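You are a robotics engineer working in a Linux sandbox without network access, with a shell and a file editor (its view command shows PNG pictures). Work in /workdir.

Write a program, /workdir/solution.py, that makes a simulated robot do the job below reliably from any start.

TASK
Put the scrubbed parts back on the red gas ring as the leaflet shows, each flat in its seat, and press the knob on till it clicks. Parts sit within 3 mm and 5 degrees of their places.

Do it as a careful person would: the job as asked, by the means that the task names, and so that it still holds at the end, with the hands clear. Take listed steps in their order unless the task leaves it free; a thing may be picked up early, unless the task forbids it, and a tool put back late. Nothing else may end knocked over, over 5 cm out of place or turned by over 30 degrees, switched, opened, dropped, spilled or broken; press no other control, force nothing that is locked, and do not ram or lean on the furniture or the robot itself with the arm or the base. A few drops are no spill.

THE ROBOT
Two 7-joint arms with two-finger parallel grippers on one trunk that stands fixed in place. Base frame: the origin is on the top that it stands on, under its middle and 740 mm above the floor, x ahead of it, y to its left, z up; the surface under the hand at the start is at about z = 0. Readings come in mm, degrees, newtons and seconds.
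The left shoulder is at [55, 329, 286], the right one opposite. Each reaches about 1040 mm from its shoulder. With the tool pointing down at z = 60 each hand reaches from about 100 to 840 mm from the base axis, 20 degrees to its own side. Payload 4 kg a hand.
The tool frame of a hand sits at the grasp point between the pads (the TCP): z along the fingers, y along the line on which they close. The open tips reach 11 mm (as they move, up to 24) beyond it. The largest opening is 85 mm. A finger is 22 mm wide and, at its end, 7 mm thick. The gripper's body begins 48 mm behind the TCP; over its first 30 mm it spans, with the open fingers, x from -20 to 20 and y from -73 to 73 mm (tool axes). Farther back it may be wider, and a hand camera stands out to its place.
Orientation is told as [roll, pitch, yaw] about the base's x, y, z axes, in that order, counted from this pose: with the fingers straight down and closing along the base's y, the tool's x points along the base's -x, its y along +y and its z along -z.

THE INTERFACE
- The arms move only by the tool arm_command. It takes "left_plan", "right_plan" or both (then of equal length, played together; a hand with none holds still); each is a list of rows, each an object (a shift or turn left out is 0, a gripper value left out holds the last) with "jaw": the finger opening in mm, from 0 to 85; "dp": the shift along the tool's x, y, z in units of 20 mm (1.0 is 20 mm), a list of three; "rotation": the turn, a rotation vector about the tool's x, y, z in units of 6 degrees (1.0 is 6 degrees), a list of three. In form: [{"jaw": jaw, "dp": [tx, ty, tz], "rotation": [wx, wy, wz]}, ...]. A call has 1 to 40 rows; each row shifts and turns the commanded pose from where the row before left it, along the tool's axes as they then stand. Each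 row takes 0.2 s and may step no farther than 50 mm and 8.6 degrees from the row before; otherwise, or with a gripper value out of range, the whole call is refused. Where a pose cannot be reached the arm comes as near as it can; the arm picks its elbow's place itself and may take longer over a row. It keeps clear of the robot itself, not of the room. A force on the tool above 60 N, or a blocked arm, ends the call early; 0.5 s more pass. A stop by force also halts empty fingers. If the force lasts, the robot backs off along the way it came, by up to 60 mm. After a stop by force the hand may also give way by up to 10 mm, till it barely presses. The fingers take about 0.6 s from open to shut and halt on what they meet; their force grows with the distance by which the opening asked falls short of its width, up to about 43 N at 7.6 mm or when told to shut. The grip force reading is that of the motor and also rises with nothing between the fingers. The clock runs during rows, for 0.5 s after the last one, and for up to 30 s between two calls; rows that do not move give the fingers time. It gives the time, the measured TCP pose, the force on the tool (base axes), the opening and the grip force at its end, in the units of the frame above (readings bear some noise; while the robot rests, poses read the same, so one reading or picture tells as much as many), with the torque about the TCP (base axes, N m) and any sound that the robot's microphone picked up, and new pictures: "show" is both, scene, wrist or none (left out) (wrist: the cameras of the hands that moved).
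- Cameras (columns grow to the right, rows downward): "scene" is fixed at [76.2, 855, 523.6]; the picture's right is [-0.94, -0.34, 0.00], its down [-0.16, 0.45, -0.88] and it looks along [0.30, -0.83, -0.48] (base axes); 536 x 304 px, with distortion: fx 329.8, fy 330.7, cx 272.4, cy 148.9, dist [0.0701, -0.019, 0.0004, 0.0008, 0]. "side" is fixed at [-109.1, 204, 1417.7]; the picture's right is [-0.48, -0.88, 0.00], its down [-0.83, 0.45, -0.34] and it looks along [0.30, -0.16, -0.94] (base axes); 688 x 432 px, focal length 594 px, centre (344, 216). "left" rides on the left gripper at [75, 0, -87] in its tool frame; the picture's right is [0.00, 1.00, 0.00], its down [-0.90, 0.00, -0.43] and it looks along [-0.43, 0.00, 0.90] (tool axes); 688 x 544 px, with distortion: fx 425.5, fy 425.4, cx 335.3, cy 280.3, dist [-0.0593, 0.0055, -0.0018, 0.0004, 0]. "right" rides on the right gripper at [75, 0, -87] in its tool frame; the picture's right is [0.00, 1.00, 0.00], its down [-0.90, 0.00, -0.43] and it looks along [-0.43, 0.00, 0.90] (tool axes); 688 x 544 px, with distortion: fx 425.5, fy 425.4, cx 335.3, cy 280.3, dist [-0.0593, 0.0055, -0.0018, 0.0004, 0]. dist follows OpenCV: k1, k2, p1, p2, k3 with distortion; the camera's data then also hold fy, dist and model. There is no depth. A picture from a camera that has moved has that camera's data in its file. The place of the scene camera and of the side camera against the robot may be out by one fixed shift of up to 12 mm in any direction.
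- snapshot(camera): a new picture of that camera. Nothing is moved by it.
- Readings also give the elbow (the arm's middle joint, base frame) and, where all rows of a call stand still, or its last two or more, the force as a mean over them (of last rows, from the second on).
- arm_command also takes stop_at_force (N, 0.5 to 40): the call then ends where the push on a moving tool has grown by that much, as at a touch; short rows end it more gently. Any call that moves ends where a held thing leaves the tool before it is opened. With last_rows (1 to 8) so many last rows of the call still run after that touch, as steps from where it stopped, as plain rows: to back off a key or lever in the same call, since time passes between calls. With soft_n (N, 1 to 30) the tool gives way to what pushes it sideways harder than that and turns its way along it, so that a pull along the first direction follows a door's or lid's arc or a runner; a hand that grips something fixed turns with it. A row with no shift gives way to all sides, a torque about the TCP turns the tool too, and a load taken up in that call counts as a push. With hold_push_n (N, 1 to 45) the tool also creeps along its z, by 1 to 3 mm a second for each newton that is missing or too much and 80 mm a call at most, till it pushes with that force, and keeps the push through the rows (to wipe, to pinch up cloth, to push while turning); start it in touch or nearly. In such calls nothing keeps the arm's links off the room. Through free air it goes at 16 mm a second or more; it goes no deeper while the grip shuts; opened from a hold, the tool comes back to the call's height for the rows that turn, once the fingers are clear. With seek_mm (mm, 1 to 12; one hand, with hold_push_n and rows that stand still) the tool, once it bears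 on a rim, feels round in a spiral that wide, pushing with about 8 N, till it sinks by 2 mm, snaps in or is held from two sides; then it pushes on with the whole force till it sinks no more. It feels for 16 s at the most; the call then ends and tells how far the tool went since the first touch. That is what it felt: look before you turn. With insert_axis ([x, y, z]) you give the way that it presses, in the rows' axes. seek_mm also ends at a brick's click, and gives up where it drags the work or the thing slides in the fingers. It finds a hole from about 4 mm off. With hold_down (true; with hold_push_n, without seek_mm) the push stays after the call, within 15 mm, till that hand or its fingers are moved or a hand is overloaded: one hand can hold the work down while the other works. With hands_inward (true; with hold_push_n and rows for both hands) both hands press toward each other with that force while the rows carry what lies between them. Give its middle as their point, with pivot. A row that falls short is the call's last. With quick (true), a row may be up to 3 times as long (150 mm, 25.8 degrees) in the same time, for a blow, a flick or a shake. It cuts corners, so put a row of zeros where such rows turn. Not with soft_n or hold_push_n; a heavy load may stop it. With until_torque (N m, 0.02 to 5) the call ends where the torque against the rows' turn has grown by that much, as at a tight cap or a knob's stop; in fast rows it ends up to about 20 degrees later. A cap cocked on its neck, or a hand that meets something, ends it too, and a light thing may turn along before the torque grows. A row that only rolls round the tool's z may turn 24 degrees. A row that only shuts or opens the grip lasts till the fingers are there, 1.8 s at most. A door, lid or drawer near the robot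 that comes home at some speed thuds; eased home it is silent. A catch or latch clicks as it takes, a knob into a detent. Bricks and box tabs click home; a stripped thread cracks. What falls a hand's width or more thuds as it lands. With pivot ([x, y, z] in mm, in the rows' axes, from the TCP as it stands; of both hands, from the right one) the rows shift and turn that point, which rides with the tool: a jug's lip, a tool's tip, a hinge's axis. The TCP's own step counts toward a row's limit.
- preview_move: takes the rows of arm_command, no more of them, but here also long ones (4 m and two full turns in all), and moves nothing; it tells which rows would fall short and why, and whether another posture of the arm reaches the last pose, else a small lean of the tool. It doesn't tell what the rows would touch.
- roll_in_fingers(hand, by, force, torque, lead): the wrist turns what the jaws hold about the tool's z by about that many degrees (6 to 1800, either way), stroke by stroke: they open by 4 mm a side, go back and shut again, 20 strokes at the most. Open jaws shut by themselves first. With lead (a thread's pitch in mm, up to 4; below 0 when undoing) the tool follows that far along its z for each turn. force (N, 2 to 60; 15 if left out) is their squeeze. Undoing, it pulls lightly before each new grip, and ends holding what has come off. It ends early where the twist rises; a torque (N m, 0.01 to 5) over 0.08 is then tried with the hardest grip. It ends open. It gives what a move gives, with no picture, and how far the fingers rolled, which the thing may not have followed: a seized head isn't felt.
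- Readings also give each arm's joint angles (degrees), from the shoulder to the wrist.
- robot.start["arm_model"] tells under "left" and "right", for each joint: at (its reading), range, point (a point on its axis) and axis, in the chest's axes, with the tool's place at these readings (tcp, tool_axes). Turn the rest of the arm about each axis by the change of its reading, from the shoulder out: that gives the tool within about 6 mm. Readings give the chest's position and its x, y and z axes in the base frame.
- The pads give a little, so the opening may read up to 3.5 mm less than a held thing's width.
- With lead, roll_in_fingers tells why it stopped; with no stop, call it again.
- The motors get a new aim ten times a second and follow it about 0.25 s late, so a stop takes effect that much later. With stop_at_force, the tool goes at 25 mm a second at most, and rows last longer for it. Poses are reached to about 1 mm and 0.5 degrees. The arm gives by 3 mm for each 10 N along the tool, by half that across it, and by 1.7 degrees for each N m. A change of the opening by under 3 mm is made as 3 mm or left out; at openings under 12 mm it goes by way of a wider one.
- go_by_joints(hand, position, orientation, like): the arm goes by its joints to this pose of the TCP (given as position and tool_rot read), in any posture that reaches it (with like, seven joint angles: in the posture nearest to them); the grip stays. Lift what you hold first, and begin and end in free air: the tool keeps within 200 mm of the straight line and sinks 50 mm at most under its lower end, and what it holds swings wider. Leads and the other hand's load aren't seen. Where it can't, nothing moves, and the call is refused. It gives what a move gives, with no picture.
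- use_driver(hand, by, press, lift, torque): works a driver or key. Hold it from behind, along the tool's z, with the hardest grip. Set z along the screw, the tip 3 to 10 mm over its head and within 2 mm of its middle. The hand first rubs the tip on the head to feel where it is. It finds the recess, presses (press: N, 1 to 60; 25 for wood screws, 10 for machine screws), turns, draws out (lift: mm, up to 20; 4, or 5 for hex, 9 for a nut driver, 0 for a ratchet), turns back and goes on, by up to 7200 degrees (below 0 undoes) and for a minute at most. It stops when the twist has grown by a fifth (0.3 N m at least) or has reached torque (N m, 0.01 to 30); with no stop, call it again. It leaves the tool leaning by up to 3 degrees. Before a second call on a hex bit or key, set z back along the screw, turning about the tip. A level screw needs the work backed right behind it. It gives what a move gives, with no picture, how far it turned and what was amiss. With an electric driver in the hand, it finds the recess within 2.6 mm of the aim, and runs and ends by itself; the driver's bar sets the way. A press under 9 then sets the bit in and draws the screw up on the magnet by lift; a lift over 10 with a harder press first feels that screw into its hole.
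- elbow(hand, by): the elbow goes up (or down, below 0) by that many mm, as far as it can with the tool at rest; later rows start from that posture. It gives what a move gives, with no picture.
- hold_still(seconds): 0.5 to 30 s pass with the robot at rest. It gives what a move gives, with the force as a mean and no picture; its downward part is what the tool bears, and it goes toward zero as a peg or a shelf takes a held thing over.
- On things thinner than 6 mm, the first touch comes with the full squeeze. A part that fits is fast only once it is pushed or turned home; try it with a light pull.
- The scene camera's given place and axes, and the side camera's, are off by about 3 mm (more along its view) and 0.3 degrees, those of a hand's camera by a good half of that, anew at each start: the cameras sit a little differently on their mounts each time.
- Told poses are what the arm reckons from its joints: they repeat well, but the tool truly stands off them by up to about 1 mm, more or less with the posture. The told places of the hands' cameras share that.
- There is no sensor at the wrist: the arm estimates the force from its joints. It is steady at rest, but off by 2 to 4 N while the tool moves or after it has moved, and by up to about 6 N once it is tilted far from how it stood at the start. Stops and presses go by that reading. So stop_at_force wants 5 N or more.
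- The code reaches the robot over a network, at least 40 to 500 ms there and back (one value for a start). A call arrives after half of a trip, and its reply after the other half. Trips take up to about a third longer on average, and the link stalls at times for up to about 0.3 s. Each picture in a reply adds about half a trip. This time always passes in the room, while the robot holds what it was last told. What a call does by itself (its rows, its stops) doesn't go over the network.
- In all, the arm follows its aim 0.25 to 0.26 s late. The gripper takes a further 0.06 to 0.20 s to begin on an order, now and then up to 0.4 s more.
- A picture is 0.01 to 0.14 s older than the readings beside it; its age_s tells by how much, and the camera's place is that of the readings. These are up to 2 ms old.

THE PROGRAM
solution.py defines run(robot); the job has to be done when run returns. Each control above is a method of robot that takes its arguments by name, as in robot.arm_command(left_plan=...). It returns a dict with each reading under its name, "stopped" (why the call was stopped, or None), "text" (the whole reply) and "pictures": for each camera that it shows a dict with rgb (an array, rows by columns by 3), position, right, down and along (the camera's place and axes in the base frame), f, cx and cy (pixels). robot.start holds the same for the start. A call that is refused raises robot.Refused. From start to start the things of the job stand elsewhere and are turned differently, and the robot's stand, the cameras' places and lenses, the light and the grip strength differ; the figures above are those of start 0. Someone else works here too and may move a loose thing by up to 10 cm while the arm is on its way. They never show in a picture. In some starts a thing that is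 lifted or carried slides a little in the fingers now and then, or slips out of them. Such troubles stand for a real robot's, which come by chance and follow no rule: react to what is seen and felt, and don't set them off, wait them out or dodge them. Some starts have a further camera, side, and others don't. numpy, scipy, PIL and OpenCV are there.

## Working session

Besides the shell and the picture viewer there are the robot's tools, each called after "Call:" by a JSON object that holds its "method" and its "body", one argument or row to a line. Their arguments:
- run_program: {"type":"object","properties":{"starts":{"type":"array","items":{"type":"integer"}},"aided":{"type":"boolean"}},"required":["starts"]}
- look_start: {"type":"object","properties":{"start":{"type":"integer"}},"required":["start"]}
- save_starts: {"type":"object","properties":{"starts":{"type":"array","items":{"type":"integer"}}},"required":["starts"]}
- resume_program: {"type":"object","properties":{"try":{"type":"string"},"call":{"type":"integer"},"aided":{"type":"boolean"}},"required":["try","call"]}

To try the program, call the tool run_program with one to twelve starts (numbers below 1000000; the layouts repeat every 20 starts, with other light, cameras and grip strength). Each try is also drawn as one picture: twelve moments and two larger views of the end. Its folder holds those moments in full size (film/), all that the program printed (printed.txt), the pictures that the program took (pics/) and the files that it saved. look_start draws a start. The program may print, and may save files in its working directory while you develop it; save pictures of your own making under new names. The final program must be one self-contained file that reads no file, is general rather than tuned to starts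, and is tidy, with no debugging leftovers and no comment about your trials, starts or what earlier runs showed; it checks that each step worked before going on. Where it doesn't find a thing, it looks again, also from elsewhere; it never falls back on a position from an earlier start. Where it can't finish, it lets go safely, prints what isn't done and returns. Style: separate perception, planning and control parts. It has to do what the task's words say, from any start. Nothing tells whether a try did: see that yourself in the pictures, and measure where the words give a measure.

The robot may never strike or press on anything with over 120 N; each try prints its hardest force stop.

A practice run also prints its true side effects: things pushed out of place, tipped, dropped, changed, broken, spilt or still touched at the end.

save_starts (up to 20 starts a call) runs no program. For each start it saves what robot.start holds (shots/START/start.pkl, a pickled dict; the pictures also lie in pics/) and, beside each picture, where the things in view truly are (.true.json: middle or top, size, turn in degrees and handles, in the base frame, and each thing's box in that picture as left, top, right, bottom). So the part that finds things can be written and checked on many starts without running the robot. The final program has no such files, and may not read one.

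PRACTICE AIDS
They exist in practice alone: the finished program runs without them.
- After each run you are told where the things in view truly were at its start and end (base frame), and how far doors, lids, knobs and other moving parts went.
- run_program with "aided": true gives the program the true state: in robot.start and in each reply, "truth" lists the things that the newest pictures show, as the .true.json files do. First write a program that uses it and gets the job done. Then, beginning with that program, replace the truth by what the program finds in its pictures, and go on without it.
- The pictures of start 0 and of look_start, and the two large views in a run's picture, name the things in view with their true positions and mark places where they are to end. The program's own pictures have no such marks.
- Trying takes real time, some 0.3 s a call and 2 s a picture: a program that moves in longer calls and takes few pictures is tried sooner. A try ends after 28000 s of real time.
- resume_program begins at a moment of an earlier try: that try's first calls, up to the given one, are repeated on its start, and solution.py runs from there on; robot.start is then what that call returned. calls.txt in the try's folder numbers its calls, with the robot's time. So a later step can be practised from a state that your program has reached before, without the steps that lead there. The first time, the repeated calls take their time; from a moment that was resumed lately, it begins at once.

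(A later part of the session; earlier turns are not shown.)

```bash
cd /workdir/dev; cat p[0-9]_*.py > ../solution.py; python3 -m py_compile ../solution.py; grep -nE "open\(|pickle|truth|debug|imwrite|np\.save|np\.load" ../solution.py; sed -n 1,600p ../solution.py
```

```text
"""Reassemble the gas ring as its leaflet shows and press the knob on.

Lengths are in mm, angles in degrees, forces in N. A pose is a 4 x 4 matrix.
"""
from collections import Counter
from copy import copy
from dataclasses import dataclass, replace
from itertools import combinations, product

import cv2
import numpy as np
from scipy.ndimage import maximum_filter
from scipy.optimize import least_squares
from scipy.spatial import cKDTree
from scipy.spatial.transform import Rotation

# ----------------------------------------------------------------------------------------------
# Poses
# ----------------------------------------------------------------------------------------------

UP = np.array([0.0, 0.0, 1.0])
FINGERS_DOWN = np.diag([-1.0, 1.0, -1.0])


def pose(position=(0, 0, 0), axes=np.eye(3)):
    result = np.eye(4)
    result[:3, :3], result[:3, 3] = axes, position
    return result


def turn(vector):
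    return Rotation.from_rotvec(vector, degrees=True).as_matrix()


def turn_between(start, end):
    """Rotation vector, in the axes of the first pose, that leads to the second."""
    return Rotation.from_matrix(start[:3, :3].T @ end[:3, :3]).as_rotvec(degrees=True)


def upright(x, y, z, yaw=0.0):
    return pose((x, y, z), turn(UP * yaw))


def inverse(frame):
    return pose(-frame[:3, :3].T @ frame[:3, 3], frame[:3, :3].T)


def apply(frame, points):
    return np.asarray(points, float) @ frame[:3, :3].T + frame[:3, 3]


def shifted(frame, shift):
    return pose(frame[:3, 3] + shift, frame[:3, :3])


def gap_between(first, second):
    return np.linalg.norm(first[:2, 3] - second[:2, 3])


def yaw_of(frame):
    return np.degrees(np.arctan2(frame[1, 0] - frame[0, 1], frame[0, 0] + frame[1, 1]))


def tilt_of(frame):
    return np.degrees(np.arccos(np.clip(frame[2, 2], -1, 1)))


def wrap(angle, period=360.0):
    return (angle + period / 2) % period - period / 2


def sine(angle):
    return np.sin(np.radians(angle))


def heading(angle):
    return np.stack([sine(90 - angle), sine(angle), np.zeros_like(angle)], axis=-1)


def unit(vectors):
    return vectors / np.maximum(np.linalg.norm(vectors, axis=-1, keepdims=True), 1e-9)


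def tool_axes(roll, pitch, yaw):
    return Rotation.from_euler("xyz", [roll, pitch, yaw], degrees=True).as_matrix() @ FINGERS_DOWN


# ----------------------------------------------------------------------------------------------
# Solids: their edges, and the lines of sight that they block
# ----------------------------------------------------------------------------------------------

class Turned:
    """A solid of revolution. Its outline (radius, height) runs anticlockwise."""

    def __init__(self, outline, at=(0, 0), hidden=()):
        self.outline = np.array(outline, float)
        self.at = np.array([*at, 0.0])
        self.hidden = hidden

    def edges(self, spacing):
        """Rows of point, tangent and the normals of the two faces that meet there."""
        sides = np.roll(self.outline, -1, axis=0) - self.outline
        normals = unit(np.stack([sides[:, 1], -sides[:, 0]], axis=1))
        rows = []
        for i, (radius, height) in enumerate(self.outline):
            if radius == 0 or i in self.hidden:
                continue
            count = max(20, int(2 * np.pi * radius / spacing))
            out = heading(np.arange(count) * 360 / count)
            faces = [out * n[0] + UP * n[1] for n in (normals[i - 1], normals[i])]
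            rows.append(np.stack([self.at + out * radius + UP * height, np.cross(UP, out), *faces], axis=1))
        return np.concatenate(rows)

    def skin(self, spacing):
        rings = []
        for start, end in zip(self.outline, np.roll(self.outline, -1, axis=0)):
            for radius, height in np.linspace(start, end, 1 + int(np.linalg.norm(end - start) / spacing), endpoint=False):
                count = 1 + int(2 * np.pi * radius / spacing)
                rings.append(self.at + heading(np.arange(count) * 360 / count) * radius + UP * height)
        return np.concatenate(rings)

    def blocks(self, eye, points):
        ray, eye = points - eye, eye - self.at
        (r0, z0), (dr, dz) = self.outline.T[:, :, None], (np.roll(self.outline, -1, axis=0) - self.outline).T[:, :, None]
        flat = dz == 0
        slope = dr / np.where(flat, 1, dz)
        start, growth = r0 + slope * (eye[2] - z0), slope * ray[:, 2]
        a = (ray[:, :2] ** 2).sum(1) - growth ** 2
        b = ray[:, :2] @ eye[:2] - start * growth
        c = eye[:2] @ eye[:2] - start ** 2
        with np.errstate(divide="ignore", invalid="ignore"):
            t = (z0 - eye[2]) / ray[:, 2]
            along = (np.hypot(eye[0] + t * ray[:, 0], eye[1] + t * ray[:, 1]) - r0) / dr
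            hit = flat & (t > 0) & (t < 1) & (along >= 0) & (along <= 1)
            for sign in (-1, 1):
                t = (-b + sign * np.sqrt(b * b - a * c)) / a
                along = (eye[2] + t * ray[:, 2] - z0) / dz
                hit |= ~flat & (t > 0) & (t < 1) & (along >= 0) & (along <= 1)
        return hit.any(axis=0)


class Bar:
    """A box between two corners, turned about the z axis. Edges run along the axes named."""

    def __init__(self, low, high, yaw=0.0, along="xyz"):
        self.low, self.high = np.minimum(low, high).astype(float), np.maximum(low, high).astype(float)
        self.axes = turn(UP * yaw)
        self.along = ["xyz".index(name) for name in along]

    def edges(self, spacing):
        rows, axis = [np.zeros((0, 4, 3))], np.eye(3)
        for i in self.along:
            j, k = (i + 1) % 3, (i + 2) % 3
            count = max(2, int((self.high[i] - self.low[i]) / spacing))
            for side_j, side_k in ((-1, -1), (-1, 1), (1, -1), (1, 1)):
                row = np.tile([np.zeros(3), axis[i], side_j * axis[j], side_k * axis[k]], (count, 1, 1))
                row[:, 0, i] = np.linspace(self.low[i], self.high[i], count + 2)[1:-1]
                row[:, 0, j] = self.high[j] if side_j > 0 else self.low[j]
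                row[:, 0, k] = self.high[k] if side_k > 0 else self.low[k]
                rows.append(row)
        return np.concatenate(rows) @ self.axes.T

    def skin(self, spacing):
        grid = np.array(list(product(*(np.linspace(a, b, 2 + int((b - a) / spacing)) for a, b in zip(self.low, self.high)))))
        return grid[(grid[:, :2] == self.low[:2]).any(axis=1) | (grid == self.high).any(axis=1)] @ self.axes.T

    def blocks(self, eye, points):
        ray, eye = (points - eye) @ self.axes + 1e-9, eye @ self.axes
        near, far = (self.low - eye) / ray, (self.high - eye) / ray
        return np.maximum(np.minimum(near, far).max(1), 0) < np.minimum(np.maximum(near, far).min(1), 1)


class Shape:
    """A rigid thing made of solids; its origin is under its middle."""

    def __init__(self, solids, spacing=3.0, crease=0.6):
        self.solids, self.crease = solids, crease
        self.points, self.tangents, *self.faces = np.concatenate([s.edges(spacing) for s in solids]).transpose(1, 0, 2)
        self.skin = np.concatenate([solid.skin(5.0) for solid in solids])

    def blocks(self, eye, points):
        return np.any([solid.blocks(eye, points) for solid in self.solids], axis=0)

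    def edge_weights(self, eye):
        """1 for an edge on the outline as seen from eye, less for a crease, 0 for a hidden one."""
        sight = unit(eye - self.points)
        facing = sum((face * sight).sum(1) > 0 for face in self.faces)
        lifted = self.points + 0.15 * unit(self.faces[0] + self.faces[1]) + 0.5 * sight
        return np.choose(facing, [0.0, 1.0, self.crease]) * ~self.blocks(eye, lifted)


# ----------------------------------------------------------------------------------------------
# What the things look like and where they belong (gas ring axes: x to its back, z up)
# ----------------------------------------------------------------------------------------------

QUARTERS = (0, 90, 180, 270)
CORNERS = [(x, y) for x in (-78, 78) for y in (-78, 78)]
TRAY_FLOOR = 4.0
PLATE = 62.0
SPINDLE = (-130.0, 0.0)


def on_plate(outline, **options):
    return Turned([(radius, PLATE + height) for radius, height in outline], **options)


CASING = Bar((-162.9, -126.4, 0), (119.5, 126.4, PLATE - 1.2), along="")
GAS_RING = Shape([
    CASING,
    Bar((-162.9, -126.4, PLATE - 1.2), (119.5, 126.4, PLATE - 0.2), along="xy"),
    on_plate([(14, 0), (34, 0), (34, 15), (31, 18), (15.2, 18), (14, 15.8)], hidden=(0, 1)),
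    on_plate([(0, 0), (3.9, 0), (3.9, 11.8), (2.7, 13), (0, 13)], at=SPINDLE),
    *[on_plate([(7.1, 0), (10.5, 0), (10.5, 5), (8.3, 5), (7.1, 2.7)], at=c, hidden=(0,)) for c in CORNERS],
], crease=0.8)

TRAY_REACH = (180, 135)
TRAY = Shape([
    *[Bar((-168, 132, 13), (168, 135, 14), yaw, "x") for yaw in (0, 180)],
    *[Bar((177, -123, 13), (180, 123, 14), yaw, "y") for yaw in (0, 180)],
    *[Bar((168, side * 123, 13), (180, side * 135, 14), yaw, "") for yaw in (0, 180) for side in (-1, 1)],
], spacing=8)
BASE_STAND = Shape([Turned([(15, 0), (20, 0), (20, 14), (15, 14)])])


@dataclass(frozen=True)
class Grip:
    spots: tuple        # from the part's middle to the grip's: (away from the camera, along the closing line)
    width: float
    floor: float        # the fingertips stay above this height on the part
    lean: int           # the most that the tool may be pitched in a sound grip
    sag: tuple          # how far its weight may turn the part in the fingers, about the tool's axes
    step: float = 5     # the tool may be turned on the part in steps of this many degrees
    pace: float = 25.0  # the stride at which the part is carried

    @property
    def swings(self):
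        return [turn(swing) for swing in np.linspace(np.negative(self.sag), self.sag, 1 + max(self.sag) // 4)]


def by_wall(radius, width, floor, lean):
    return Grip(((0, -radius), (0, radius)), width, floor, lean, sag=(24, 0, 0))


def by_middle(width, floor, lean):
    return Grip(((0, 0),), width, floor, lean, sag=(0, 8, 0))


@dataclass(frozen=True, eq=False)
class Kind:
    name: str
    shape: Shape
    colour: str
    seat: tuple           # where its origin belongs on the gas ring
    entry: float          # how far above its seat it first meets what guides it
    grip: Grip
    under: Grip = None    # its grip when it lies upside down, if that is another one
    host: "Kind" = None   # the part that it sits on, if not the gas ring itself
    square: bool = False  # it fits four ways round, not any way

    @property
    def radius(self):
        return np.linalg.norm(self.shape.skin[:, :2], axis=1).max()

    @property
    def height(self):
        return self.shape.skin[:, 2].max()

    @property
    def flip(self):
        """The pose that turns it upside down where it stands."""
        return pose(UP * self.height, FINGERS_DOWN)


DISH = Kind("drip dish", Shape([
    Turned([(34.9, 0), (80, 0), (80, 12), (84, 12), (84, 14), (76, 14), (76, 1.6), (34.9, 1.6)], hidden=(1, 2, 6))], spacing=4),
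    "steel", (0, 0, PLATE), 18, by_wall(79.6, 8.5, 4.0, 25), under=by_wall(56.5, 47, 4.0, 15))
BASE = Kind("burner base", Shape([
    Turned([(0, 0), (13, 0), (13, 14), (46, 14), (46, 19), (32, 19), (32, 21.7), (30.7, 23), (29, 23), (29, 19),
            (15, 19), (15, 36), (10, 36), (8.9, 34.5), (8.9, 22), (0, 22)], hidden=(2, 5, 14))]),
    "steel", (0, 0, PLATE + 4), 14, by_middle(30, 24.5, 30), under=by_middle(26, 24.0, 30))
LARGE_CROWN = Kind("large crown", Shape([
    Turned([(33, 0), (47, 0), (47, 14), (36, 14), (36, 16.8), (34.8, 18), (33, 18)], hidden=(3,))]),
    "brass", (0, 0, PLATE + 23), 4, by_wall(39, 16, 5.0, 20), host=BASE)
COVER = Kind("cover ring", Shape([
    Turned([(37, 0), (49, 0), (49, 7), (46, 10), (32, 10), (32, 4.5), (37, 4.5)], hidden=(6,))], crease=0.3),
    "black", (0, 0, PLATE + 37), 4, by_wall(39.5, 18.5, 0.7, 0), host=LARGE_CROWN)
SMALL_CROWN = Kind("small crown", Shape([
    Turned([(0, 0), (8, 0), (8, 10), (17, 10), (17, 21), (11, 21), (11, 23.7), (9.7, 25), (0, 25)], hidden=(2,))], spacing=2),
    "brass", (0, 0, PLATE + 30), 10, by_middle(34, 14.5, 15), host=BASE)
CAP = Kind("burner cap", Shape([
    Turned([(12, 0), (19.5, 0), (19.5, 8), (17.5, 10), (0, 10), (0, 4.5), (12, 4.5)], hidden=(6,))], spacing=2, crease=0.3),
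    "black", (0, 0, PLATE + 51), 4, by_middle(39, 1.0, 15), host=SMALL_CROWN)
SUPPORT = Kind("pan support", Shape([
    *[Bar((74.3, -75, 31.2), (81.7, 75, 37), yaw, "y") for yaw in QUARTERS],
    *[Bar((36.3, -3.7, 65.3), (81.3, 3.7, 75.7), yaw, "xy") for yaw in QUARTERS],
    *[Bar((74.3, -3.7, 37), (81.3, 3.7, 66), yaw, "z") for yaw in QUARTERS],
    *[Turned([(0, 1.3), (5.9, 1.3), (5.9, 34), (0, 34)], at=c, hidden=(2,)) for c in CORNERS]], spacing=4, crease=0.1),
    "black", (0, 0, PLATE), 5, Grip(((47, 0),), 7.5, 53.0, 20, sag=(0, 88, 0), step=90, pace=8.0), square=True)
TRIVET = Kind("pot trivet", Shape([
    Turned([(44.9, 6), (53, 6), (53, 16), (44.9, 16)]),
    *[Bar((20, -1.5, 7.7), (45, 1.5, 16), yaw + 45, "x") for yaw in QUARTERS],
    *[Bar((45.8, side * 6.3, 0), (51.8, side * 8.7, 6), yaw, "xz") for yaw in QUARTERS for side in (-1, 1)]], spacing=2.5),
    "steel", (0, 0, PLATE + 70), 6, by_wall(48.3, 9, 7.0, 15), host=SUPPORT, square=True)
KNOB = Kind("control knob", Shape([
    Turned([(4.4, 0), (17.9, 0), (17.9, 17), (15, 20), (0, 20), (0, 13), (4.4, 13)], hidden=(6,))], spacing=2, crease=0.3),
    "black", (*SPINDLE, PLATE), 13, by_middle(36, 6.0, 20))

LEAFLET_ORDER = (DISH, BASE, LARGE_CROWN, COVER, SMALL_CROWN, CAP, SUPPORT, TRIVET, KNOB)

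CAMERA_IN_TOOL = pose((75, 0, -87), np.array([(0, 1, 0), (-0.9035, 0, -0.4286), (-0.4286, 0, 0.9035)]).T)
HOUSINGS = [Bar((20, -24, -130), (100, 24, -80)), Bar((-65, -45, -130), (45, 45, -72))]
PAD_HALF_WIDTH = 11.0
UPPER_ARM, FOREARM, WRIST_TO_TCP = 421.0, 314.0, 310.0


def fingertip(opening):
    """How far the fingertips reach beyond the TCP; they swing on links."""
    return np.sqrt(57.5 ** 2 - (opening / 2 - 5.5) ** 2) - 33.2


def gripper_bars(opening):
    """Pads, fingers, links and body of the gripper, in the tool's axes."""
    half, tip = opening / 2, fingertip(opening)
    bars = [Bar((-20, -73, -80), (20, 73, -48))]
    for side in (-1, 1):
        bars += [Bar((-PAD_HALF_WIDTH, side * half, tip - 38), (PAD_HALF_WIDTH, side * (half + 7.5), tip)),
                 Bar((-8, side * (half + 7), tip - 40), (8, side * (half + 12), tip - 10)),
                 Bar((-14, side * (half + 2), tip - 62), (14, side * (half + 29), tip - 32)),
                 Bar((-14, side * (half + 20), tip - 75), (14, side * (half + 45), tip - 46))]
    return bars

# ----------------------------------------------------------------------------------------------
# Perception: fitting the edges of a shape to pictures
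# ----------------------------------------------------------------------------------------------

SECTORS = 6  # classes of the directions of edges


class View:
    """One picture of a hand camera, with the hand as it stood."""

    def __init__(self, picture, tool, opening, mount):
< truncated lines 343-344 >
...(axes).as_matrix())
        self.camera = self.told @ mount
        self.tool, self.gripper = tool, gripper_bars(opening)
        self.focal = float(picture["f"]), float(picture.get("fy", picture["f"]))
        self.centre = float(picture["cx"]), float(picture["cy"])
        self.lens = [float(term) for term in picture.get("dist", np.zeros(5))]
        self.rgb = cv2.GaussianBlur(picture["rgb"].astype(np.float32), (0, 0), 0.7)
        mix = np.array([(0.33, 0.34, 0.33), (0.35, 0, -0.35), (-0.2, 0.4, -0.2)], np.float32)
        self.channels = self.rgb @ mix.T
        slopes = np.linalg.norm(np.diff(self.channels[:320], axis=1), axis=2)
        self.faint = 0.9 * np.median(slopes) + 0.004 * np.median(self.channels[:320, :, 0])
        self.blank = np.zeros(self.rgb.shape[:2], np.uint8)
        self._grain = {}

    def without(self, bodies):
        """The same view with those edges blanked out that these things account for."""
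        view = copy(self)
        view.blank, view._grain = self.blank.copy(), {}
        for body in bodies:
            points, tangents, _ = self.edges_of(*body, [other for other in bodies if other is not body])
            if len(points):
                borne = self.edges_across(self.project(points), self.normals(points, tangents), 2)[1].max(axis=1) > 0.3
                strokes = np.stack([self.project(points + step * tangents) for step in (-3, 3)], axis=1)
                cv2.polylines(view.blank, list(np.rint(strokes[borne]).astype(np.int32)), False, 1, thickness=4)
        return view

    def project(self, points):
        return self.pixels_of(*np.moveaxis(apply(inverse(self.camera), points), -1, 0))

    def pixels_of(self, right, down, depth):
        """Where points given in the camera's axes appear."""
        x, y = (np.clip(offset / np.maximum(depth, 1), -2, 2) for offset in (right, down))
        (k1, k2, p1, p2, k3), (fx, fy), (cx, cy) = self.lens, self.focal, self.centre
        r2 = x * x + y * y
        gain = 1 + r2 * (k1 + r2 * (k2 + r2 * k3)) + 2 * (p1 * y + p2 * x)
        return np.stack([(x * gain + p2 * r2) * fx + cx, (y * gain + p1 * r2) * fy + cy], axis=-1)

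    def shows(self, points, others=()):
        """Which points are in the picture and hidden neither by the fingers nor by other things."""
        pixels, eye = self.project(points), self.camera[:3, 3]
        seen = ((pixels > 5) & (pixels < np.array(self.rgb.shape[1::-1]) - 6)).all(axis=1)
        seen[seen] = self.blank[tuple(np.rint(pixels[seen]).astype(int).T[::-1])] == 0
        lifted = points + 1.5 * unit(eye - points)
        to_tool = inverse(self.tool)
        for bar in self.gripper:
            for dx, dy in ((-1, -1), (1, 1), (-1, 1), (1, -1)):
                seen &= ~bar.blocks(apply(to_tool, eye), apply(to_tool, points) + (dx, dy, 0))
        for shape, place in others:
            seen &= ~shape.blocks(apply(inverse(place), eye), apply(inverse(place), lifted))
        return seen

    def edges_of(self, shape, place, others=()):
        """Visible edge points of a shape: place, direction and weight of each."""
        weights = shape.edge_weights(apply(inverse(place), self.camera[:3, 3]))
        index = np.flatnonzero(weights)
        index = index[self.shows(apply(place, shape.points[index]), others)]
        return apply(place, shape.points[index]), shape.tangents[index] @ place[:3, :3].T, weights[index]

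    def tint(self, shape, place, others):
        """How yellow and how bright a shape looks, against the picture at large; None if it is out of sight."""
        eye = apply(inverse(place), self.camera[:3, 3])
        points = apply(place, shape.skin[~shape.blocks(eye, shape.skin + 0.5 * unit(eye - shape.skin))])
        points = points[self.shows(points, others)]
        if len(points) < 10:
            return None
        colour = np.median(sample(self.rgb, self.project(points)[None])[0], axis=0)
        red, _, blue = (colour + 1) / (np.median(self.rgb[:320:4, ::4], axis=(0, 1)) + 1)
        return (red - blue) / (red + blue), colour.mean() / np.percentile(self.channels[::4, ::4, 0], 90)

    def normals(self, points, tangents):
        along = unit(self.project(points + 0.1 * tangents) - self.project(points))
        return np.stack([-along[..., 1], along[..., 0]], axis=-1)

    def edges_across(self, pixels, normals, span):
        """Along each normal: the offsets at which the picture has edges, and how clear they are."""
        steps = np.arange(-span - 2, span + 3)
        tangents = np.stack([normals[:, 1], -normals[:, 0]], axis=1)
        line = pixels[:, None] + steps[:, None] * normals[:, None]
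        colour = np.mean([sample(self.channels, line + k * tangents[:, None]) for k in (-1.5, 0, 1.5)], axis=0)
        slope = np.linalg.norm(colour[:, 2:] - colour[:, :-2], axis=2) / 2
        before, here, after = slope[:, :-2], slope[:, 1:-1], slope[:, 2:]
        peak = (here > before) & (here >= after)
        offsets = steps[2:-2] + peak * 0.5 * (before - after) / np.minimum(before - 2 * here + after, -1e-6)
        return offsets, peak * here ** 2 / (here ** 2 + (2 * self.faint) ** 2)

    def grain(self, blur):
        """Edge direction at each pixel, as a vector at twice its angle that is 1 long on clear edges."""
        if blur not in self._grain:
            smooth = cv2.GaussianBlur(self.channels, (0, 0), 1.0)
            gy, gx = np.gradient(smooth, axis=(0, 1))
            xx, yy, xy = (gx * gx).sum(2), (gy * gy).sum(2), (gx * gy).sum(2)
            field = np.dstack([xx - yy, 2 * xy]) / (xx + yy + np.float32(2.5 * self.faint) ** 2)[..., None]
            self._grain[blur] = cv2.GaussianBlur(field * (1 - self.blank[..., None]), (0, 0), blur)
        return self._grain[blur]


def sample(image, pixels):
    return cv2.remap(image, pixels.astype(np.float32), None, cv2.INTER_LINEAR)


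def sector_of(normals):
    return (np.arctan2(normals[:, 1], normals[:, 0]) / np.pi * SECTORS // 1).astype(int) % SECTORS


@dataclass
class Fit:
    place: np.ndarray
    score: float          # share of the visible edges that the pictures bear out
    proof: float          # the same, but each picture and each direction of edge counts alike
    merit: float          # how much of the pictures it explains, less what it leaves unproved
    information: np.ndarray


def moved(place, step):
    """A pose shifted by step[:3] and turned about its own origin by step[3:], in the base's axes."""
    return pose(place[:3, 3] + step[:3], turn(step[3:]) @ place[:3, :3])


def step_between(start, end):
    spin = Rotation.from_matrix(end[:3, :3] @ start[:3, :3].T).as_rotvec(degrees=True)
    return np.concatenate([end[:3, 3] - start[:3, 3], spin])


class EdgeMatch:
    """Picture edges near the edges of a posed shape, and how these move with the pose."""

    def __init__(self, bodies, pivot, views, others, span):
        rows = []
        for number, view in enumerate(views):
            for body in bodies:
                points, tangents, weights = view.edges_of(*body, [*others, *(b for b in bodies if b is not body)])
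                if len(points) == 0:
                    continue
                pixels, normals = view.project(points), view.normals(points, tangents)
                pull = np.stack([((view.project(points + 0.1 * axis) - pixels) * normals).sum(1) * 10
                                 for axis in np.eye(3)], axis=1)
                slopes = np.hstack([pull, np.radians(np.cross(points - pivot, pull))])
                rows.append((slopes, weights, number * SECTORS + sector_of(normals), *view.edges_across(pixels, normals, span)))
        rows = rows or [(np.zeros((1, 6)), np.zeros(1), np.zeros(1, int), np.zeros((1, 1)), np.zeros((1, 1)))]
        self.slopes, self.weights, self.groups, self.offsets, self.clarity = map(np.concatenate, zip(*rows))
        self.span = span

    def nearest(self, step, width):
        """For each edge point after the step: the way to the best picture edge, and its worth."""
        gaps = self.offsets - (self.slopes @ step)[:, None]
        worth = self.clarity * np.exp(-0.5 * (gaps / width) ** 2)
        best = np.arange(len(gaps)), worth.argmax(axis=1)
        return gaps[best], worth[best]

    def best_step(self, spread, prior_step, prior, width):
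        """Random search, drawing in on its best steps."""
        grid = np.arange(-self.span, self.span + 0.25, 0.5)
        keep = slice(None, None, 1 + len(self.weights) // 400)
        table = np.stack([(self.clarity[keep] * np.exp(-0.5 * ((self.offsets[keep] - g) / width) ** 2)).max(axis=1)
                          for g in grid], axis=1)
        weights = self.weights[keep] * keep.step
        rng, rows = np.random.default_rng(0), np.arange(len(table))
        steps = np.vstack([np.zeros(6), rng.normal(size=(2500, 6)) * spread])
        for shrink in (0.4, 0.25, 0.15, 0.08, 0):
            cells = np.clip(np.rint((steps @ self.slopes[keep].T + self.span) * 2), 0, len(grid) - 1).astype(int)
            gain = table[rows, cells] @ weights - 0.5 * (((steps - prior_step) / prior) ** 2).sum(axis=1)
            best = steps[np.argsort(-gain)[:25]]
            steps = np.vstack([best, np.repeat(best, 30, axis=0) + rng.normal(size=(750, 6)) * spread * shrink])
        return best[0]

    def settle(self, step, prior_step, prior, widths):
        """Robust least squares from the given step on."""
        for width in widths:
            gaps, worth = self.nearest(step, width)
            weighted = self.slopes.T * (worth * self.weights)
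            information = weighted @ self.slopes
            step = step + np.linalg.solve(information + np.diag(prior ** -2), weighted @ gaps + (prior_step - step) / prior ** 2)
        return step, information


def fit_shape(shape, guess, spread, views, others=(), riders=()):
    """The pose near guess that suits the views best.

    spread: how far off the guess may be (shift, then turn, in the base's axes).
    others: (shape, pose) of things that may hide it. riders: (shape, pose on it) of things that move with it.
    """
    spread = np.maximum(np.array(spread, float), 1e-3)
    scale = max(view.focal[0] / np.linalg.norm(view.camera[:3, 3] - guess[:3, 3]) for view in views)
    wander = np.hypot(spread[:3].max(), np.radians(spread[3:].max()) * np.abs(shape.points).max())
    place = guess
    for share in (1.0, 0.35, 0.0):
        bodies = [(shape, place), *((rider, place @ on) for rider, on in riders)]
        match = EdgeMatch(bodies, place[:3, 3], views, others, int(np.clip(2.2 * share * wander * scale, 4, 36)))
        home, step = step_between(place, guess), np.zeros(6)
        if share:
            step = match.best_step(spread * share, home, spread, max(1.0, 0.12 * share * wander * scale))
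        step, information = match.settle(step, home, spread, (1.5, 1.2, 1.0, 0.8, 0.8, 0.8))
        place = moved(place, step)
    borne, seen = (np.bincount(match.groups, weights, len(views) * SECTORS)
                   for weights in (match.nearest(step, 0.9)[1] * match.weights, match.weights))
    return Fit(place, borne.sum() / max(seen.sum(), 20.0), np.mean((borne + 0.4) / (seen + 2)),
               borne.sum() - 0.35 * seen.sum(), information)


def votes_for(shape, view, attitude, spots, blur):
    """How well the picture's edges suit a posed shape when it is shifted to each of some close spots."""
    layout, spots = spots.shape[:-1], spots.reshape(-1, 3)
    middle = spots.mean(axis=0)
    chosen = np.flatnonzero(shape.edge_weights(apply(inverse(attitude), view.camera[:3, 3] - middle)) > 0.35)
    if len(chosen) == 0:
        return np.zeros(layout)
    chosen = chosen[np.linspace(0, len(chosen) - 1, 70).astype(int)]
    points = apply(attitude, shape.points[chosen])
    normals = view.normals(points + middle, shape.tangents[chosen] @ attitude[:3, :3].T)
    (nx, ny), sectors = normals.T, sector_of(normals)
    weights = 1 / (np.bincount(sectors)[sectors] + 4.0)
    origins, arms = apply(inverse(view.camera), spots).T, (points @ view.camera[:3, :3]).T
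    field = sample(view.grain(blur), view.pixels_of(*(np.float32(origins[:, :, None]) + np.float32(arms[:, None]))))
    return ((field[..., 0] * (nx * nx - ny * ny) + field[..., 1] * 2 * nx * ny) @ weights / weights.sum()).reshape(layout)


def scan(shape, views, centre, reach, attitudes, heights=(0.0,), count=4, pitch=4.0, blur=1.5):
    """The likeliest poses of a shape within reach of centre: one of the attitudes, raised by one of the heights.

    Heights that are close share one count of votes, which is carried along the lines of sight.
    """
    ticks, heights = np.arange(-reach, reach + pitch / 2, pitch), np.array(heights)
    spots = np.dstack([*np.meshgrid(centre[0] + ticks, centre[1] + ticks), np.zeros((len(ticks),) * 2)])
    strips = np.array_split(np.arange(len(ticks)), max(1, round(reach / 50)))
    layers = np.array_split(np.arange(len(heights)), 1 + np.ptp(heights) // 20)
    votes = np.zeros((len(attitudes), len(heights), len(ticks), len(ticks)), np.float32)
    for view, (index, attitude), layer in product(views, enumerate(attitudes), layers):
        level, eye = heights[layer].mean(), view.camera[:3, 3]
        tally = np.block([[votes_for(shape, view, shifted(attitude, UP * level), spots[np.ix_(rows, columns)], blur)
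                           for columns in strips] for rows in strips])
        drop = eye[2] - apply(attitude, shape.points.mean(axis=0))[2]
        for i in layer:
            seen_at = eye[:2] + (spots[..., :2] - eye[:2]) * (drop - level) / (drop - heights[i])
            votes[index, i] += sample(tally, (seen_at - spots[0, 0, :2]) / pitch)
    best, which = votes.max(axis=0), votes.argmax(axis=0)
    peaks = sorted(zip(*np.nonzero(best == maximum_filter(best, size=5))), key=lambda cell: -best[cell])
    return [shifted(attitudes[which[cell]], spots[cell[1:]] + UP * heights[cell[0]]) for cell in peaks[:count]]


def calibrate(views, guess):
    """How a camera truly sits on its hand, from its views of the gas ring; and where that stands."""
    fits = [(view, fit_shape(GAS_RING, guess, (4, 4, 2.5, 0.4, 0.4, 1), [view])) for view in views]
    fits = [(view, fit) for view, fit in fits if fit.score > 0.4]
    slack = np.diag(np.array([0.5, 0.5, 0.5, 0.08, 0.08, 0.08]) ** 2)
    scales = [np.linalg.cholesky(np.linalg.inv(np.linalg.inv(fit.information + 1e-3 * np.eye(6)) + slack)).T for _, fit in fits]
    prior = np.array([2, 2, 2, 0.25, 0.25, 0.25, 50, 50, 0.6, 0.1, 0.1, 20])

    def misfit(steps):
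        mount, ring = moved(np.eye(4), steps[:6]), moved(guess, steps[6:])
        gaps = [scale @ step_between(view.camera @ inverse(view.told @ mount) @ ring, fit.place)
                for (view, fit), scale in zip(fits, scales)]
        return np.concatenate([*gaps, steps / prior])

    steps = least_squares(misfit, np.zeros(12), loss="soft_l1", f_scale=2).x
    return moved(np.eye(4), steps[:6]), moved(guess, steps[6:]), len(fits)
```

```bash
cd /workdir; sed -n 600,1060p solution.py
```

```text
# ----------------------------------------------------------------------------------------------
# Perception: where everything is
# ----------------------------------------------------------------------------------------------

CLEAR, SURE, LIKELY = 0.65, 0.45, 0.3  # scores of fits
TILTS = ((0, 1), (12, 6), (25, 10), (38, 12), (52, 12), (70, 12), (90, 12))  # each with the directions to try


def nearby(bodies, place):
    return [body for body in bodies if gap_between(body[1], place) < 330]


def better(fit, rival):
    return rival if rival.merit > fit.merit + 2 else fit


def judge_by_socket(fit, flipped, view):
    """The knob's outline is much the same either way up, but only its underside has a dark socket."""
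    facing = unit(view.camera[:3, 3] - fit.place[:3, 3]) @ fit.place[:3, 2]
    if abs(facing) < 0.4:
        return fit
    from_below, from_above = (fit, flipped) if facing < 0 else (flipped, fit)
    circles = [apply(from_below.place, heading(np.arange(0, 360, 20)) * radius) for radius in (2, 9)]
    middle, around = sample(view.channels, view.project(np.array(circles)))[..., 0].mean(axis=1)
    return from_below if middle < 0.55 * around else from_above


def ways_to_lie(kind, tilt, directions):
    """Poses of a tilted part over the origin, with its lowest point at height 0."""
    spins = range(0, 90, 6 if kind is SUPPORT else 30) if kind.square else [0]
    turns = [turn(heading(direction) * tilt) @ turn(UP * spin)
             for direction, spin in product(np.arange(directions) * 360 / directions, spins)]
    return [pose(-UP * (kind.shape.skin @ axes[2]).min(), axes) for axes in turns]


def misfit(kind, on_ring):
    """How far a part is off its seat: sideways, in height anywhere on it, and in its turn."""
    rise = apply(on_ring, kind.shape.skin)[:, 2] - kind.shape.skin[:, 2] - kind.seat[2]
    return np.array([np.linalg.norm(on_ring[:2, 3] - kind.seat[:2]), np.abs(rise).max(),
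                     abs(wrap(yaw_of(on_ring), 90)) * kind.square])


class Scene:
    def __init__(self):
        self.ring = None
        self.trays = []
        self.stands = []
        self.loose = {}       # kind: pose in the base's axes
        self.seated = {}      # kind: pose in the gas ring's axes
        self.last_seen = {}   # kind: position, of parts that are neither
        self.clicked = False  # the knob has

    def missing(self):
        return [kind for kind in LEAFLET_ORDER if kind not in self.loose and kind not in self.seated]

    def place_of(self, kind):
        return self.ring @ self.seated[kind] if kind in self.seated else self.loose.get(kind)

    def is_on_ring(self, kind):
        place = self.place_of(kind)
        return place is not None and gap_between(place, self.ring) < 70 + kind.radius and place[2, 3] > PLATE - 20

    def forget(self, kind, place):
        self.loose.pop(kind, None)
        self.seated.pop(kind, None)
        self.last_seen[kind] = place[:3, 3]

    def play_of(self, kind):
        """How far a seated part sits off its exact place."""
        return self.seated[kind][:3, 3] - kind.seat if kind else np.zeros(3)

    def bodies(self, without=None):
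        return [(GAS_RING, self.ring), *((TRAY, tray) for tray in self.trays), *((BASE_STAND, stand) for stand in self.stands),
                *((kind.shape, self.place_of(kind)) for kind in (*self.seated, *self.loose) if kind is not without)]

    def obstacles(self, without, position, reach):
        points = np.concatenate([apply(place, shape.skin) for shape, place in self.bodies(without)])
        return points[np.linalg.norm(points[:, :2] - position[:2], axis=1) < reach]

    def floor_at(self, position):
        """The height of the gas ring's plate, a tray's floor or the table there."""
        x, y, _ = apply(inverse(self.ring), position)
        if -163 < x < 120 and abs(y) < 127:
            return PLATE
        in_tray = any((np.abs(apply(inverse(tray), position)[:2]) < TRAY_REACH).all() for tray in self.trays)
        return TRAY_FLOOR if in_tray else 0.0

    def find_ring(self, view, centre, yaws):
        guesses = scan(GAS_RING, [view], centre, 150, [upright(0, 0, 0, yaw) for yaw in yaws])
        riders = [(kind.shape, on_ring) for kind, on_ring in self.seated.items()]
        hiding = [(kind.shape, place) for kind, place in self.loose.items()]
        fits = [fit_shape(GAS_RING, guess, (4, 4, 1.5, 0.2, 0.2, 3), [view], hiding, riders) for guess in guesses]
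        best = max(fits, key=lambda fit: fit.score)
        if best.score > SURE:
            self.ring = upright(*best.place[:2, 3], 0, yaw_of(best.place))
        return best.score > SURE

    def see_ring(self, views, held=()):
        """The gas ring as these pictures have it."""
        return fit_shape(GAS_RING, self.ring, (1.5, 1.5, 0.8, 0.15, 0.15, 0.4), views, nearby([*held, *self.bodies()[1:]], self.ring))

    def find_tray(self, views, centre):
        attitudes = [upright(0, 0, 0, yaw_of(self.ring) + yaw) for yaw in range(-30, 31, 3)]
        fits = [fit_shape(TRAY, guess, (3, 3, 1, 0, 0, 2), views) for guess in scan(TRAY, views, centre, 100, attitudes)]
        best = max(fits, key=lambda fit: fit.score)
        if best.score > 0.35:
            self.trays = [tray for tray in self.trays if gap_between(tray, best.place) > 200] + [best.place]

    def fit_part(self, kind, guess, spread, views):
        """spread: how far off the guess may be sideways, in height, in tilt and, if that shows, in its turn."""
        sideways, height, tilt, spin = spread
        spin = spin if kind.square else tilt * sine(tilt_of(guess))
        return fit_shape(kind.shape, guess, (sideways, sideways, height, tilt, tilt, spin), views,
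                         nearby(self.bodies(without=kind), guess))

    def is_believable(self, kind, fit, views):
        """A fit shows this kind if it has its colour, rests on something and isn't a known part taken for it."""
        tints = [tint for view in views if (tint := view.tint(kind.shape, fit.place, nearby(self.bodies(kind), fit.place)))]
        yellow, bright = np.median(tints or [(0, 1)], axis=0)
        if (yellow > 0.3) != (kind.colour == "brass") or (kind.colour == "black" and bright > 0.75):
            return False
        skin, top = apply(fit.place, kind.shape.skin), apply(fit.place, UP * kind.height)
        lowest = skin[skin[:, 2].argmin()]
        height = lowest[2] - self.floor_at(lowest)
        if height < -4 or (height > 4 and cKDTree(skin).query(self.obstacles(kind, top, 400))[0].min(initial=99) > 7):
            return False
        for other in (*self.seated, *self.loose):
            place = self.place_of(other)
            alike = (other.colour == "brass") == (kind.colour == "brass") and 0.7 < other.radius / kind.radius < 1.4
            if other is not kind and alike and np.linalg.norm(apply(place, UP * other.height) - top) < 14:
                if self.fit_part(other, place, (1, 0.5, 0.5, 1), views).score > fit.score:
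                    return False
        return True

    def book(self, kind, place):
        """Note where a loose part is. A round one is taken to be turned as its tray is."""
        tray = min(self.trays, key=lambda tray: gap_between(tray, place), default=self.ring)
        self.loose[kind] = place if kind.square else place @ upright(0, 0, 0, yaw_of(tray) - yaw_of(place))
        if kind is BASE and not self.stands:
            self.stands.append(place)

    def find_upright(self, kinds, views, centre, reach):
        """Look for parts that stand upright near centre; the best fits have the first claim."""
        found = []
        for kind in kinds:
            yaws = range(-45, 45, 5 if kind is SUPPORT else 15) if kind.square else [0]
            attitudes = [upright(0, 0, self.floor_at(centre), yaw_of(self.ring) + yaw) for yaw in yaws]
            for guess in scan(kind.shape, views, centre, reach, attitudes, pitch=3.0 if kind.radius < 30 else 4.0):
                guess[2, 3] = self.floor_at(guess[:3, 3])
                found.append((kind, self.fit_part(kind, guess, (3, 0.7, 0.3, 3 if kind is SUPPORT else 8), views)))
        booked = set()
        for kind, fit in sorted(found, key=lambda pair: -pair[1].score):
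            apart = all(gap_between(place, fit.place) > 0.7 * (other.radius + kind.radius)
                        for other, place in self.loose.items() if other in booked or other not in kinds)
            if fit.score > SURE and kind not in booked and apart and self.is_believable(kind, fit, views):
                self.book(kind, fit.place)
                booked.add(kind)

    def find_fallen(self, kind, views, centre, reach):
        """Look for a part that may lie any way, and on other things. Gives the best fit even if it is in doubt."""
        count, pitch, blur, slack = (6, 3.0, 2.0, 10) if kind.radius < 30 else (4, 4.0, 2.5, 6)
        heights = np.arange(0, self.obstacles(kind, centre, reach + 40)[:, 2].max(initial=20), 4.0)
        best, rests = None, [view.without(self.bodies(kind)) for view in views]
        for tilt, directions in TILTS:
            for attitudes in (ways_to_lie(kind, either, directions) for either in {tilt, 180 - tilt}):
                for guess in scan(kind.shape, rests, centre, reach, attitudes, heights, count, pitch, blur):
                    fit = self.fit_part(kind, guess, (3, 3, slack, 10), rests)
                    if fit.proof > LIKELY:
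                        fit = self.fit_part(kind, fit.place, (1.5, 1.5, 4, 4), rests)
                    if fit.proof > LIKELY and fit.merit > (best.merit if best else 0) and self.is_believable(kind, fit, views):
                        best = fit
            if best and best.proof > CLEAR:
                break
        if best and best.proof > SURE:
            self.book(kind, best.place)
        return best

    def see_part(self, kind, views):
        """Bring a loose part's pose up to date, and which way up it lies; False if it isn't there any more."""
        place = self.loose[kind]
        spread = (2.5, 0.7, 0.5, 1.5) if tilt_of(place) < 2 else (2.5, 1.2, 1.5, 1.5)
        fit = self.fit_part(kind, place, spread, views)
        if fit.score < CLEAR:
            fit = better(fit, self.fit_part(kind, place, (8, *spread[1:]), views))
        flipped = self.fit_part(kind, fit.place @ kind.flip, (2.5, 2, 1.5, 1.5), views)
        fit = judge_by_socket(fit, flipped, views[0]) if kind is KNOB else better(fit, flipped)
        if fit.score > SURE:
            self.loose[kind] = fit.place
        return fit.score > SURE

    def see_held(self, kind, grip, view, guess):
        """A part in the fingers; unless it is clearly where it should be, it may have slid or swung."""
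        others, spin = nearby(self.bodies(kind), guess), 1.5 if kind.square else 0
        fit = fit_shape(kind.shape, guess, (2, 2, 1, 2, 2, spin), [view], others)
        if fit.score > CLEAR:
            return fit
        pads = view.tool @ pose((0, 0, 10))
        starts = [pads @ pose((0, 0, slide), swing) @ inverse(pads) @ guess for slide, swing in product((0, 5, 10), grip.swings)]
        for _ in range(2):
            fits = sorted((fit_shape(kind.shape, start, (3, 3, 3, 4, 4, spin), [view], others) for start in starts),
                          key=lambda fit: -fit.score)
            starts = [fit.place for fit in fits[:5]]
        return fits[0] if fits[0].score > max(fit.score + 0.02, SURE) else fit

    def check_part(self, kind, guess, views):
        """Measure a part against the gas ring, and book it as seated, loose or missing."""
        self.forget(kind, guess)
        fit = self.fit_part(kind, guess, (2, 1.5, min(3, 100 / kind.radius), 2), views)
        if fit.score > SURE:
            self.loose[kind] = fit.place
        if fit.score < LIKELY or gap_between(fit.place, self.ring @ pose(kind.seat)) > 10:
            return
        ring = self.see_ring(views)
        on_ring = inverse(ring.place) @ fit.place
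        if ring.score > LIKELY and (misfit(kind, on_ring) < (2.5, 2.5, 3.5)).all() and (self.clicked or kind is not KNOB):
            self.loose.pop(kind, None)
            self.seated[kind] = upright(*on_ring[:2, 3], kind.seat[2], yaw_of(on_ring))

    def check_seats(self, views):
        """Measure the parts that are at their seats, unless a seated part lies on them and vouches for them."""
        for kind in LEAFLET_ORDER[::-1]:
            place = self.place_of(kind)
            at_seat = place is not None and (misfit(kind, inverse(self.ring) @ place) < 5).all()
            if at_seat and not (kind in self.seated and any(other.host is kind for other in self.seated)):
                self.check_part(kind, place, views)


# ----------------------------------------------------------------------------------------------
# Planning: how to hold a part so that the hand fits in at both ends of its way
# ----------------------------------------------------------------------------------------------

ROOM = 5.0        # the clearance that the hand should keep
AWKWARD = 12.0    # the cost at which a goal is given up
OVERTURNED = 115  # a part that is tilted farther is taken from its underside
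STEEPEST = 47     # the most that the tool is slanted to level a part


@dataclass
class Transfer:
    kind: Kind
    hand: "Hand"
    grip: Grip
    take: np.ndarray         # the tool's pose on the part as the fingers shut
    hold: np.ndarray         # the part's pose in the tool's axes once they have squared it up
    opening: float           # of the fingers before they shut
    goal: np.ndarray = None  # where the part is to go, in the gas ring's axes
    in_doubt: bool = False   # the last picture didn't bear the hold out

    @property
    def part(self):
        return self.hand.tool @ self.hold

    @property
    def depth(self):
        """How far the fingers reach down the part."""
        return self.kind.height - self.grip.floor

    @property
    def by_underside(self):
        return tilt_of(self.take) < 90

    def hang(self, tool):
        """How far the part reaches below a tool that is turned like this one."""
        return -(apply(self.hold, self.kind.shape.skin) @ tool[2, :3]).min()

    def tool_for(self, place):
        """The tool's pose that holds the part there, or as level as the arm can."""
        tool = place @ inverse(self.hold)
        excess = max(0, 180 - tilt_of(tool) - STEEPEST)
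        return pose(tool[:3, 3], turn(unit(np.cross(UP, tool[:3, 2])) * excess) @ tool[:3, :3])

    def tool_over(self, ring, offset):
        return self.tool_for(ring @ shifted(self.goal, offset))


def viewpoint(target, distance, pitch, yaw):
    """The tool's pose from which its camera sees target clear of the fingers."""
    axes = tool_axes(0, pitch, yaw)
    camera = pose(axes=axes) @ CAMERA_IN_TOOL
    return pose(np.array(target) - distance * unit(camera[:3, :3] @ (0, -0.15, 1)) - camera[:3, 3], axes)


def tool_yaw(tool):
    return np.degrees(np.arctan2(-tool[0, 1], tool[1, 1]))


def strain(hand, tool):
    """0 where the arm is at ease, more near its limits, infinite beyond them."""
    wrist = tool[:3, 3] - WRIST_TO_TCP * tool[:3, 2] - hand.shoulder
    span, bearing = np.linalg.norm(wrist), np.degrees(np.arctan2(wrist[1], wrist[0]))
    twist = hand.side * (tool_yaw(tool) - bearing) % 360
    slant = 180 - tilt_of(tool)
    if not (256 < span < 700 and 15 < twist < 250 and slant < 55 and -80 < hand.side * bearing < 100):
        return np.inf
    upper_arm, forearm = (np.degrees(np.arcsin(wrist[2] / span) + sign * np.arccos((own ** 2 + span ** 2 - other ** 2) / (2 * own * span)))
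                          for sign, own, other in ((1, UPPER_ARM, FOREARM), (-1, FOREARM, UPPER_ARM)))
    if (heading(bearing) * sine(90 - forearm) + UP * sine(forearm)) @ tool[:3, 2] < -0.3:
        return np.inf
    return (max(0, 275 - span) / 20 + max(0, span - 620) / 40 + max(0, 35 - twist) / 20 + max(0, twist - 150) / 50
            + max(0, slant - 20) / 8 + max(0, upper_arm - 84) / 4)


def viewpoints_round(hand, target, distance, ring):
    """Three poses from which a hand sees the target past the gas ring, with its arm at ease and from well apart."""
    tools = [viewpoint(target, distance, pitch, hand.side * yaw) for yaw in range(0, 181, 15) for pitch in (-10, 5, 20)]
    spot = apply(inverse(ring), [target + UP])
    costs = [strain(hand, tool) + CASING.blocks((inverse(ring) @ tool @ CAMERA_IN_TOOL)[:3, 3], spot)[0] for tool in tools]
    easy = [tool for tool, cost in zip(tools, costs) if cost <= max(0.5, sorted(costs)[5])]
    eyes = [(tool @ CAMERA_IN_TOOL)[:3, 3] for tool in easy]
    trio = max(combinations(range(len(easy)), 3),
               key=lambda trio: np.prod([np.linalg.norm(eyes[i] - eyes[j]) for i, j in combinations(trio, 2)]))
    return [easy[i] for i in trio]


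def clearance(tool, opening, obstacles, floor):
    """The least gap between the hand and what stands beside it on its way in; above the fingers it needs more."""
    bars = gripper_bars(opening) + HOUSINGS
    margins = [ROOM if bar.high[2] < 0 else 0 for bar in bars]
    lowest = min(apply(tool, list(product(*zip(bar.low, bar.high))))[:, 2].min() - margin for bar, margin in zip(bars, margins))
    if lowest < floor - 1:
        return -np.inf
    obstacles = obstacles[obstacles[:, 2] > lowest - 0.4]
    swept = np.concatenate([obstacles + way * step for way in (-UP, tool[:3, 2]) for step in (0, 15, 30, 50)])
    local = apply(inverse(tool), swept[swept[:, 2] > lowest - 15])
    return min(np.linalg.norm(np.maximum(np.maximum(bar.low - local, local - bar.high), 0), axis=1).min(initial=50.0) - margin
               for bar, margin in zip(bars, margins))


def tool_on(grip, spot, pitch, roll):
    """The tool's pose on a part. A steep grip by the middle is moved towards the pads' lower corners."""
    axes = tool_axes(roll, pitch, 0)
    slide = 0 if any(spot) else np.clip(abs(pitch) - 15, 0, 18) / 3
    rise = (PAD_HALF_WIDTH - slide) * sine(abs(pitch)) + (grip.width / 2 + ROOM + 7.5) * sine(abs(roll))
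    tips = np.array([*spot, grip.floor + rise]) + axes[:, 0] * slide * np.sign(pitch)
    return pose(tips - axes[:, 2] * fingertip(grip.width), axes)


def grips_on(grip, sound):
    """Ways to take a part: a cost, the tool's pose on it, and that pose once the fingers have squared it up.

    A sound grip serves to seat the part; the others only to stand it up.
    """
    pitches = range(-grip.lean, grip.lean + 1, 5) if sound else range(-45, 46, 15)
    spins = [upright(0, 0, 0, yaw) for yaw in np.arange(0, 360, grip.step if sound else max(grip.step, 15))]
    for pitch, spot in product(pitches, grip.spots):
        outward = -np.sign(spot[1])
        for roll in {0, 3 * outward, 6 * outward} if sound else range(-20, 21, 10):
            cost = abs(pitch) / (6 if pitch > 0 else 4) + max(0, abs(pitch) - grip.lean) / 3 + abs(roll) / 3
            take, squared = tool_on(grip, spot, pitch, roll), tool_on(grip, spot, pitch, 0)
            yield from ((cost, spin @ take, spin @ squared) for spin in spins)


def seats_for(kind, yaw):
    """The ways round that a part may sit, each with a cost for turning it out of line with the gas ring."""
    spins = QUARTERS if kind.square else range(0, 360, 30)
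    return [(min(abs(wrap(spin)), 60) / 12, upright(*kind.seat, 90 * round(yaw / 90) + spin)) for spin in spins]


def free_places(plan, scene):
    """Places in the trays where a held part can be stood, each with a cost for want of room and for being hard to reach."""
    kind, hand, places = plan.kind, plan.hand, []
    face = kind.flip if plan.by_underside else np.eye(4)
    for tray in scene.trays:
        spots = apply(tray, list(product(range(-140, 141, 10), range(-100, 101, 10), [TRAY_FLOOR])))
        room = cKDTree(scene.obstacles(kind, tray[:3, 3], 300)[:, :2]).query(spots[:, :2])[0] - kind.radius
        reach = [strain(hand, pose(spot + (0.7 * kind.radius, 0, 30), tool_axes(0, 0, 90 * hand.side))) for spot in spots]
        costs = np.maximum(0, 25 - room) / 3 + np.maximum(0, 5 - room) + 3 * np.minimum(reach, 4)
        places += [(costs[i], inverse(scene.ring) @ upright(*spots[i], spin) @ face)
                   for i in np.argsort(costs)[:30:3] for spin in range(0, 360, 45)]
    return places


def best_goal(plan, scene, goals, limit=np.inf):
    """The cheapest of these goals for a part held as in the plan, and its cost; None if all cost more than limit."""
    options, best = [], None
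    for cost, goal in goals:
        place = scene.ring @ goal
        tool = plan.tool_for(place)
        cost += 3 * np.linalg.norm(turn_between(tool @ plan.hold, place))
        options.append((cost + strain(plan.hand, tool) + max(0, tool[0, 3] - place[0, 3]) / 80, goal, tool))
    for cost, goal, tool in sorted(options, key=lambda option: option[0]):
        if cost >= limit:
            break
        gap = clearance(tool, plan.grip.width + 5, scene.obstacles(plan.kind, tool[:3, 3], 150), -np.inf)
        cost += 2 * max(0, 2.5 - gap)
        if cost < limit:
            best, limit = goal, cost
    return best, limit


def safe_height(plan, scene, end):
    """The tool's height that takes a held part clear of all on its way to end, even if it swings."""
    kind, ends = plan.kind, (plan.hand.tool, end)
    stops = np.linspace(*((tool @ plan.hold)[:3, 3] for tool in ends), 6)
    top = max(scene.obstacles(kind, stop, kind.radius + 60)[:, 2].max(initial=0) for stop in stops)
    if plan.in_doubt:
        return top + 20 + np.linalg.norm(apply(plan.hold, kind.shape.skin), axis=1).max()
    return top + 20 + max(plan.hang(tool @ pose(axes=swing)) for tool, swing in product(ends, plan.grip.swings))


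def plan_pick(kind, scene, hands, failures, to_seat):
    """The cheapest way to take a part, and if asked on to its seat; None if there is none.

    failures: (hand, tool pose) of grips that didn't work out.
    """
    place, grip, face = scene.place_of(kind), kind.grip, np.eye(4)
    if tilt_of(place) > OVERTURNED:
        if to_seat:
            return None
        grip, face = kind.under or replace(grip, floor=1.0), kind.flip
    options = []
    for lean, take, squared in grips_on(grip, to_seat):
        tool = place @ face @ take
        for hand in hands:
            across = hand.side * (scene.ring[1, 3] - place[1, 3])
            cost = lean + strain(hand, tool) + max(0, tool[0, 3] - 480) / 30 + 30 * (across > 140)
            if cost < np.inf:
                cost += sum(8 for other, failed in failures if other is hand and np.abs(failed - tool)[:3, :3].max() < 0.5
                            and gap_between(failed, tool) < 30)
                options.append((cost, hand, face @ take, face @ squared))
    own = kind.shape.skin[apply(face, kind.shape.skin)[:, 2] > grip.floor - 0.4]
    around = np.vstack([scene.obstacles(kind, place[:3, 3], kind.radius + 120), apply(place, own)])
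    floor = min(scene.floor_at(place[:3, 3]), apply(place, kind.shape.skin)[:, 2].min())
    seats = seats_for(kind, yaw_of(place) - yaw_of(scene.ring))
    best, least = None, 25.0 if to_seat else np.inf
    for base_cost, hand, take, squared in sorted(options, key=lambda option: option[0]):
        if base_cost >= least:
            break
        for margin in (ROOM + 0.5, 3.0):
            plan = Transfer(kind, hand, grip, take, inverse(squared), grip.width + 2 * margin)
            gap = clearance(place @ take, plan.opening, around, floor)
            cost = base_cost + 2 * max(0, ROOM - gap) if gap > 1.5 else np.inf
            if to_seat and cost < least:
                plan.goal, more = best_goal(plan, scene, seats, min(least - cost, AWKWARD - 2))
                cost = np.inf if plan.goal is None else cost + more
            if cost < least:
                best, least = plan, cost
    return best


def plan_handover(plan, taker):
    """For a part that is held by its underside: the tool poses of both hands, and the other hand's plan.

    The hands face each other over the gas ring, with their fingers crossed at right angles.
    """
    kind, side = plan.kind, plan.hand.side
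    axis = np.array([0.0, -side, 0.0])
    giver_axes = np.column_stack([(-1, 0, 0), np.cross(axis, (-1, 0, 0)), axis]) @ plan.hold[:3, :3]
    lean = np.cross(giver_axes[:, 2], axis)
    place = pose((400, 0, 260), turn(unit(lean) * np.degrees(np.arcsin(np.linalg.norm(lean)))) @ giver_axes)
    takes = [take for cost, take, _ in grips_on(kind.grip, True) if cost == 0]
    take = max(takes, key=lambda take: (place @ take)[2, 0] - (place @ take)[0, 3] / 1e4)
    return place @ inverse(plan.hold), place @ take, Transfer(kind, taker, kind.grip, take, inverse(take), kind.grip.width + 13)


# ----------------------------------------------------------------------------------------------
# Control: one arm with its gripper and camera
# ----------------------------------------------------------------------------------------------

TRAVEL_HEIGHT = 210.0
```

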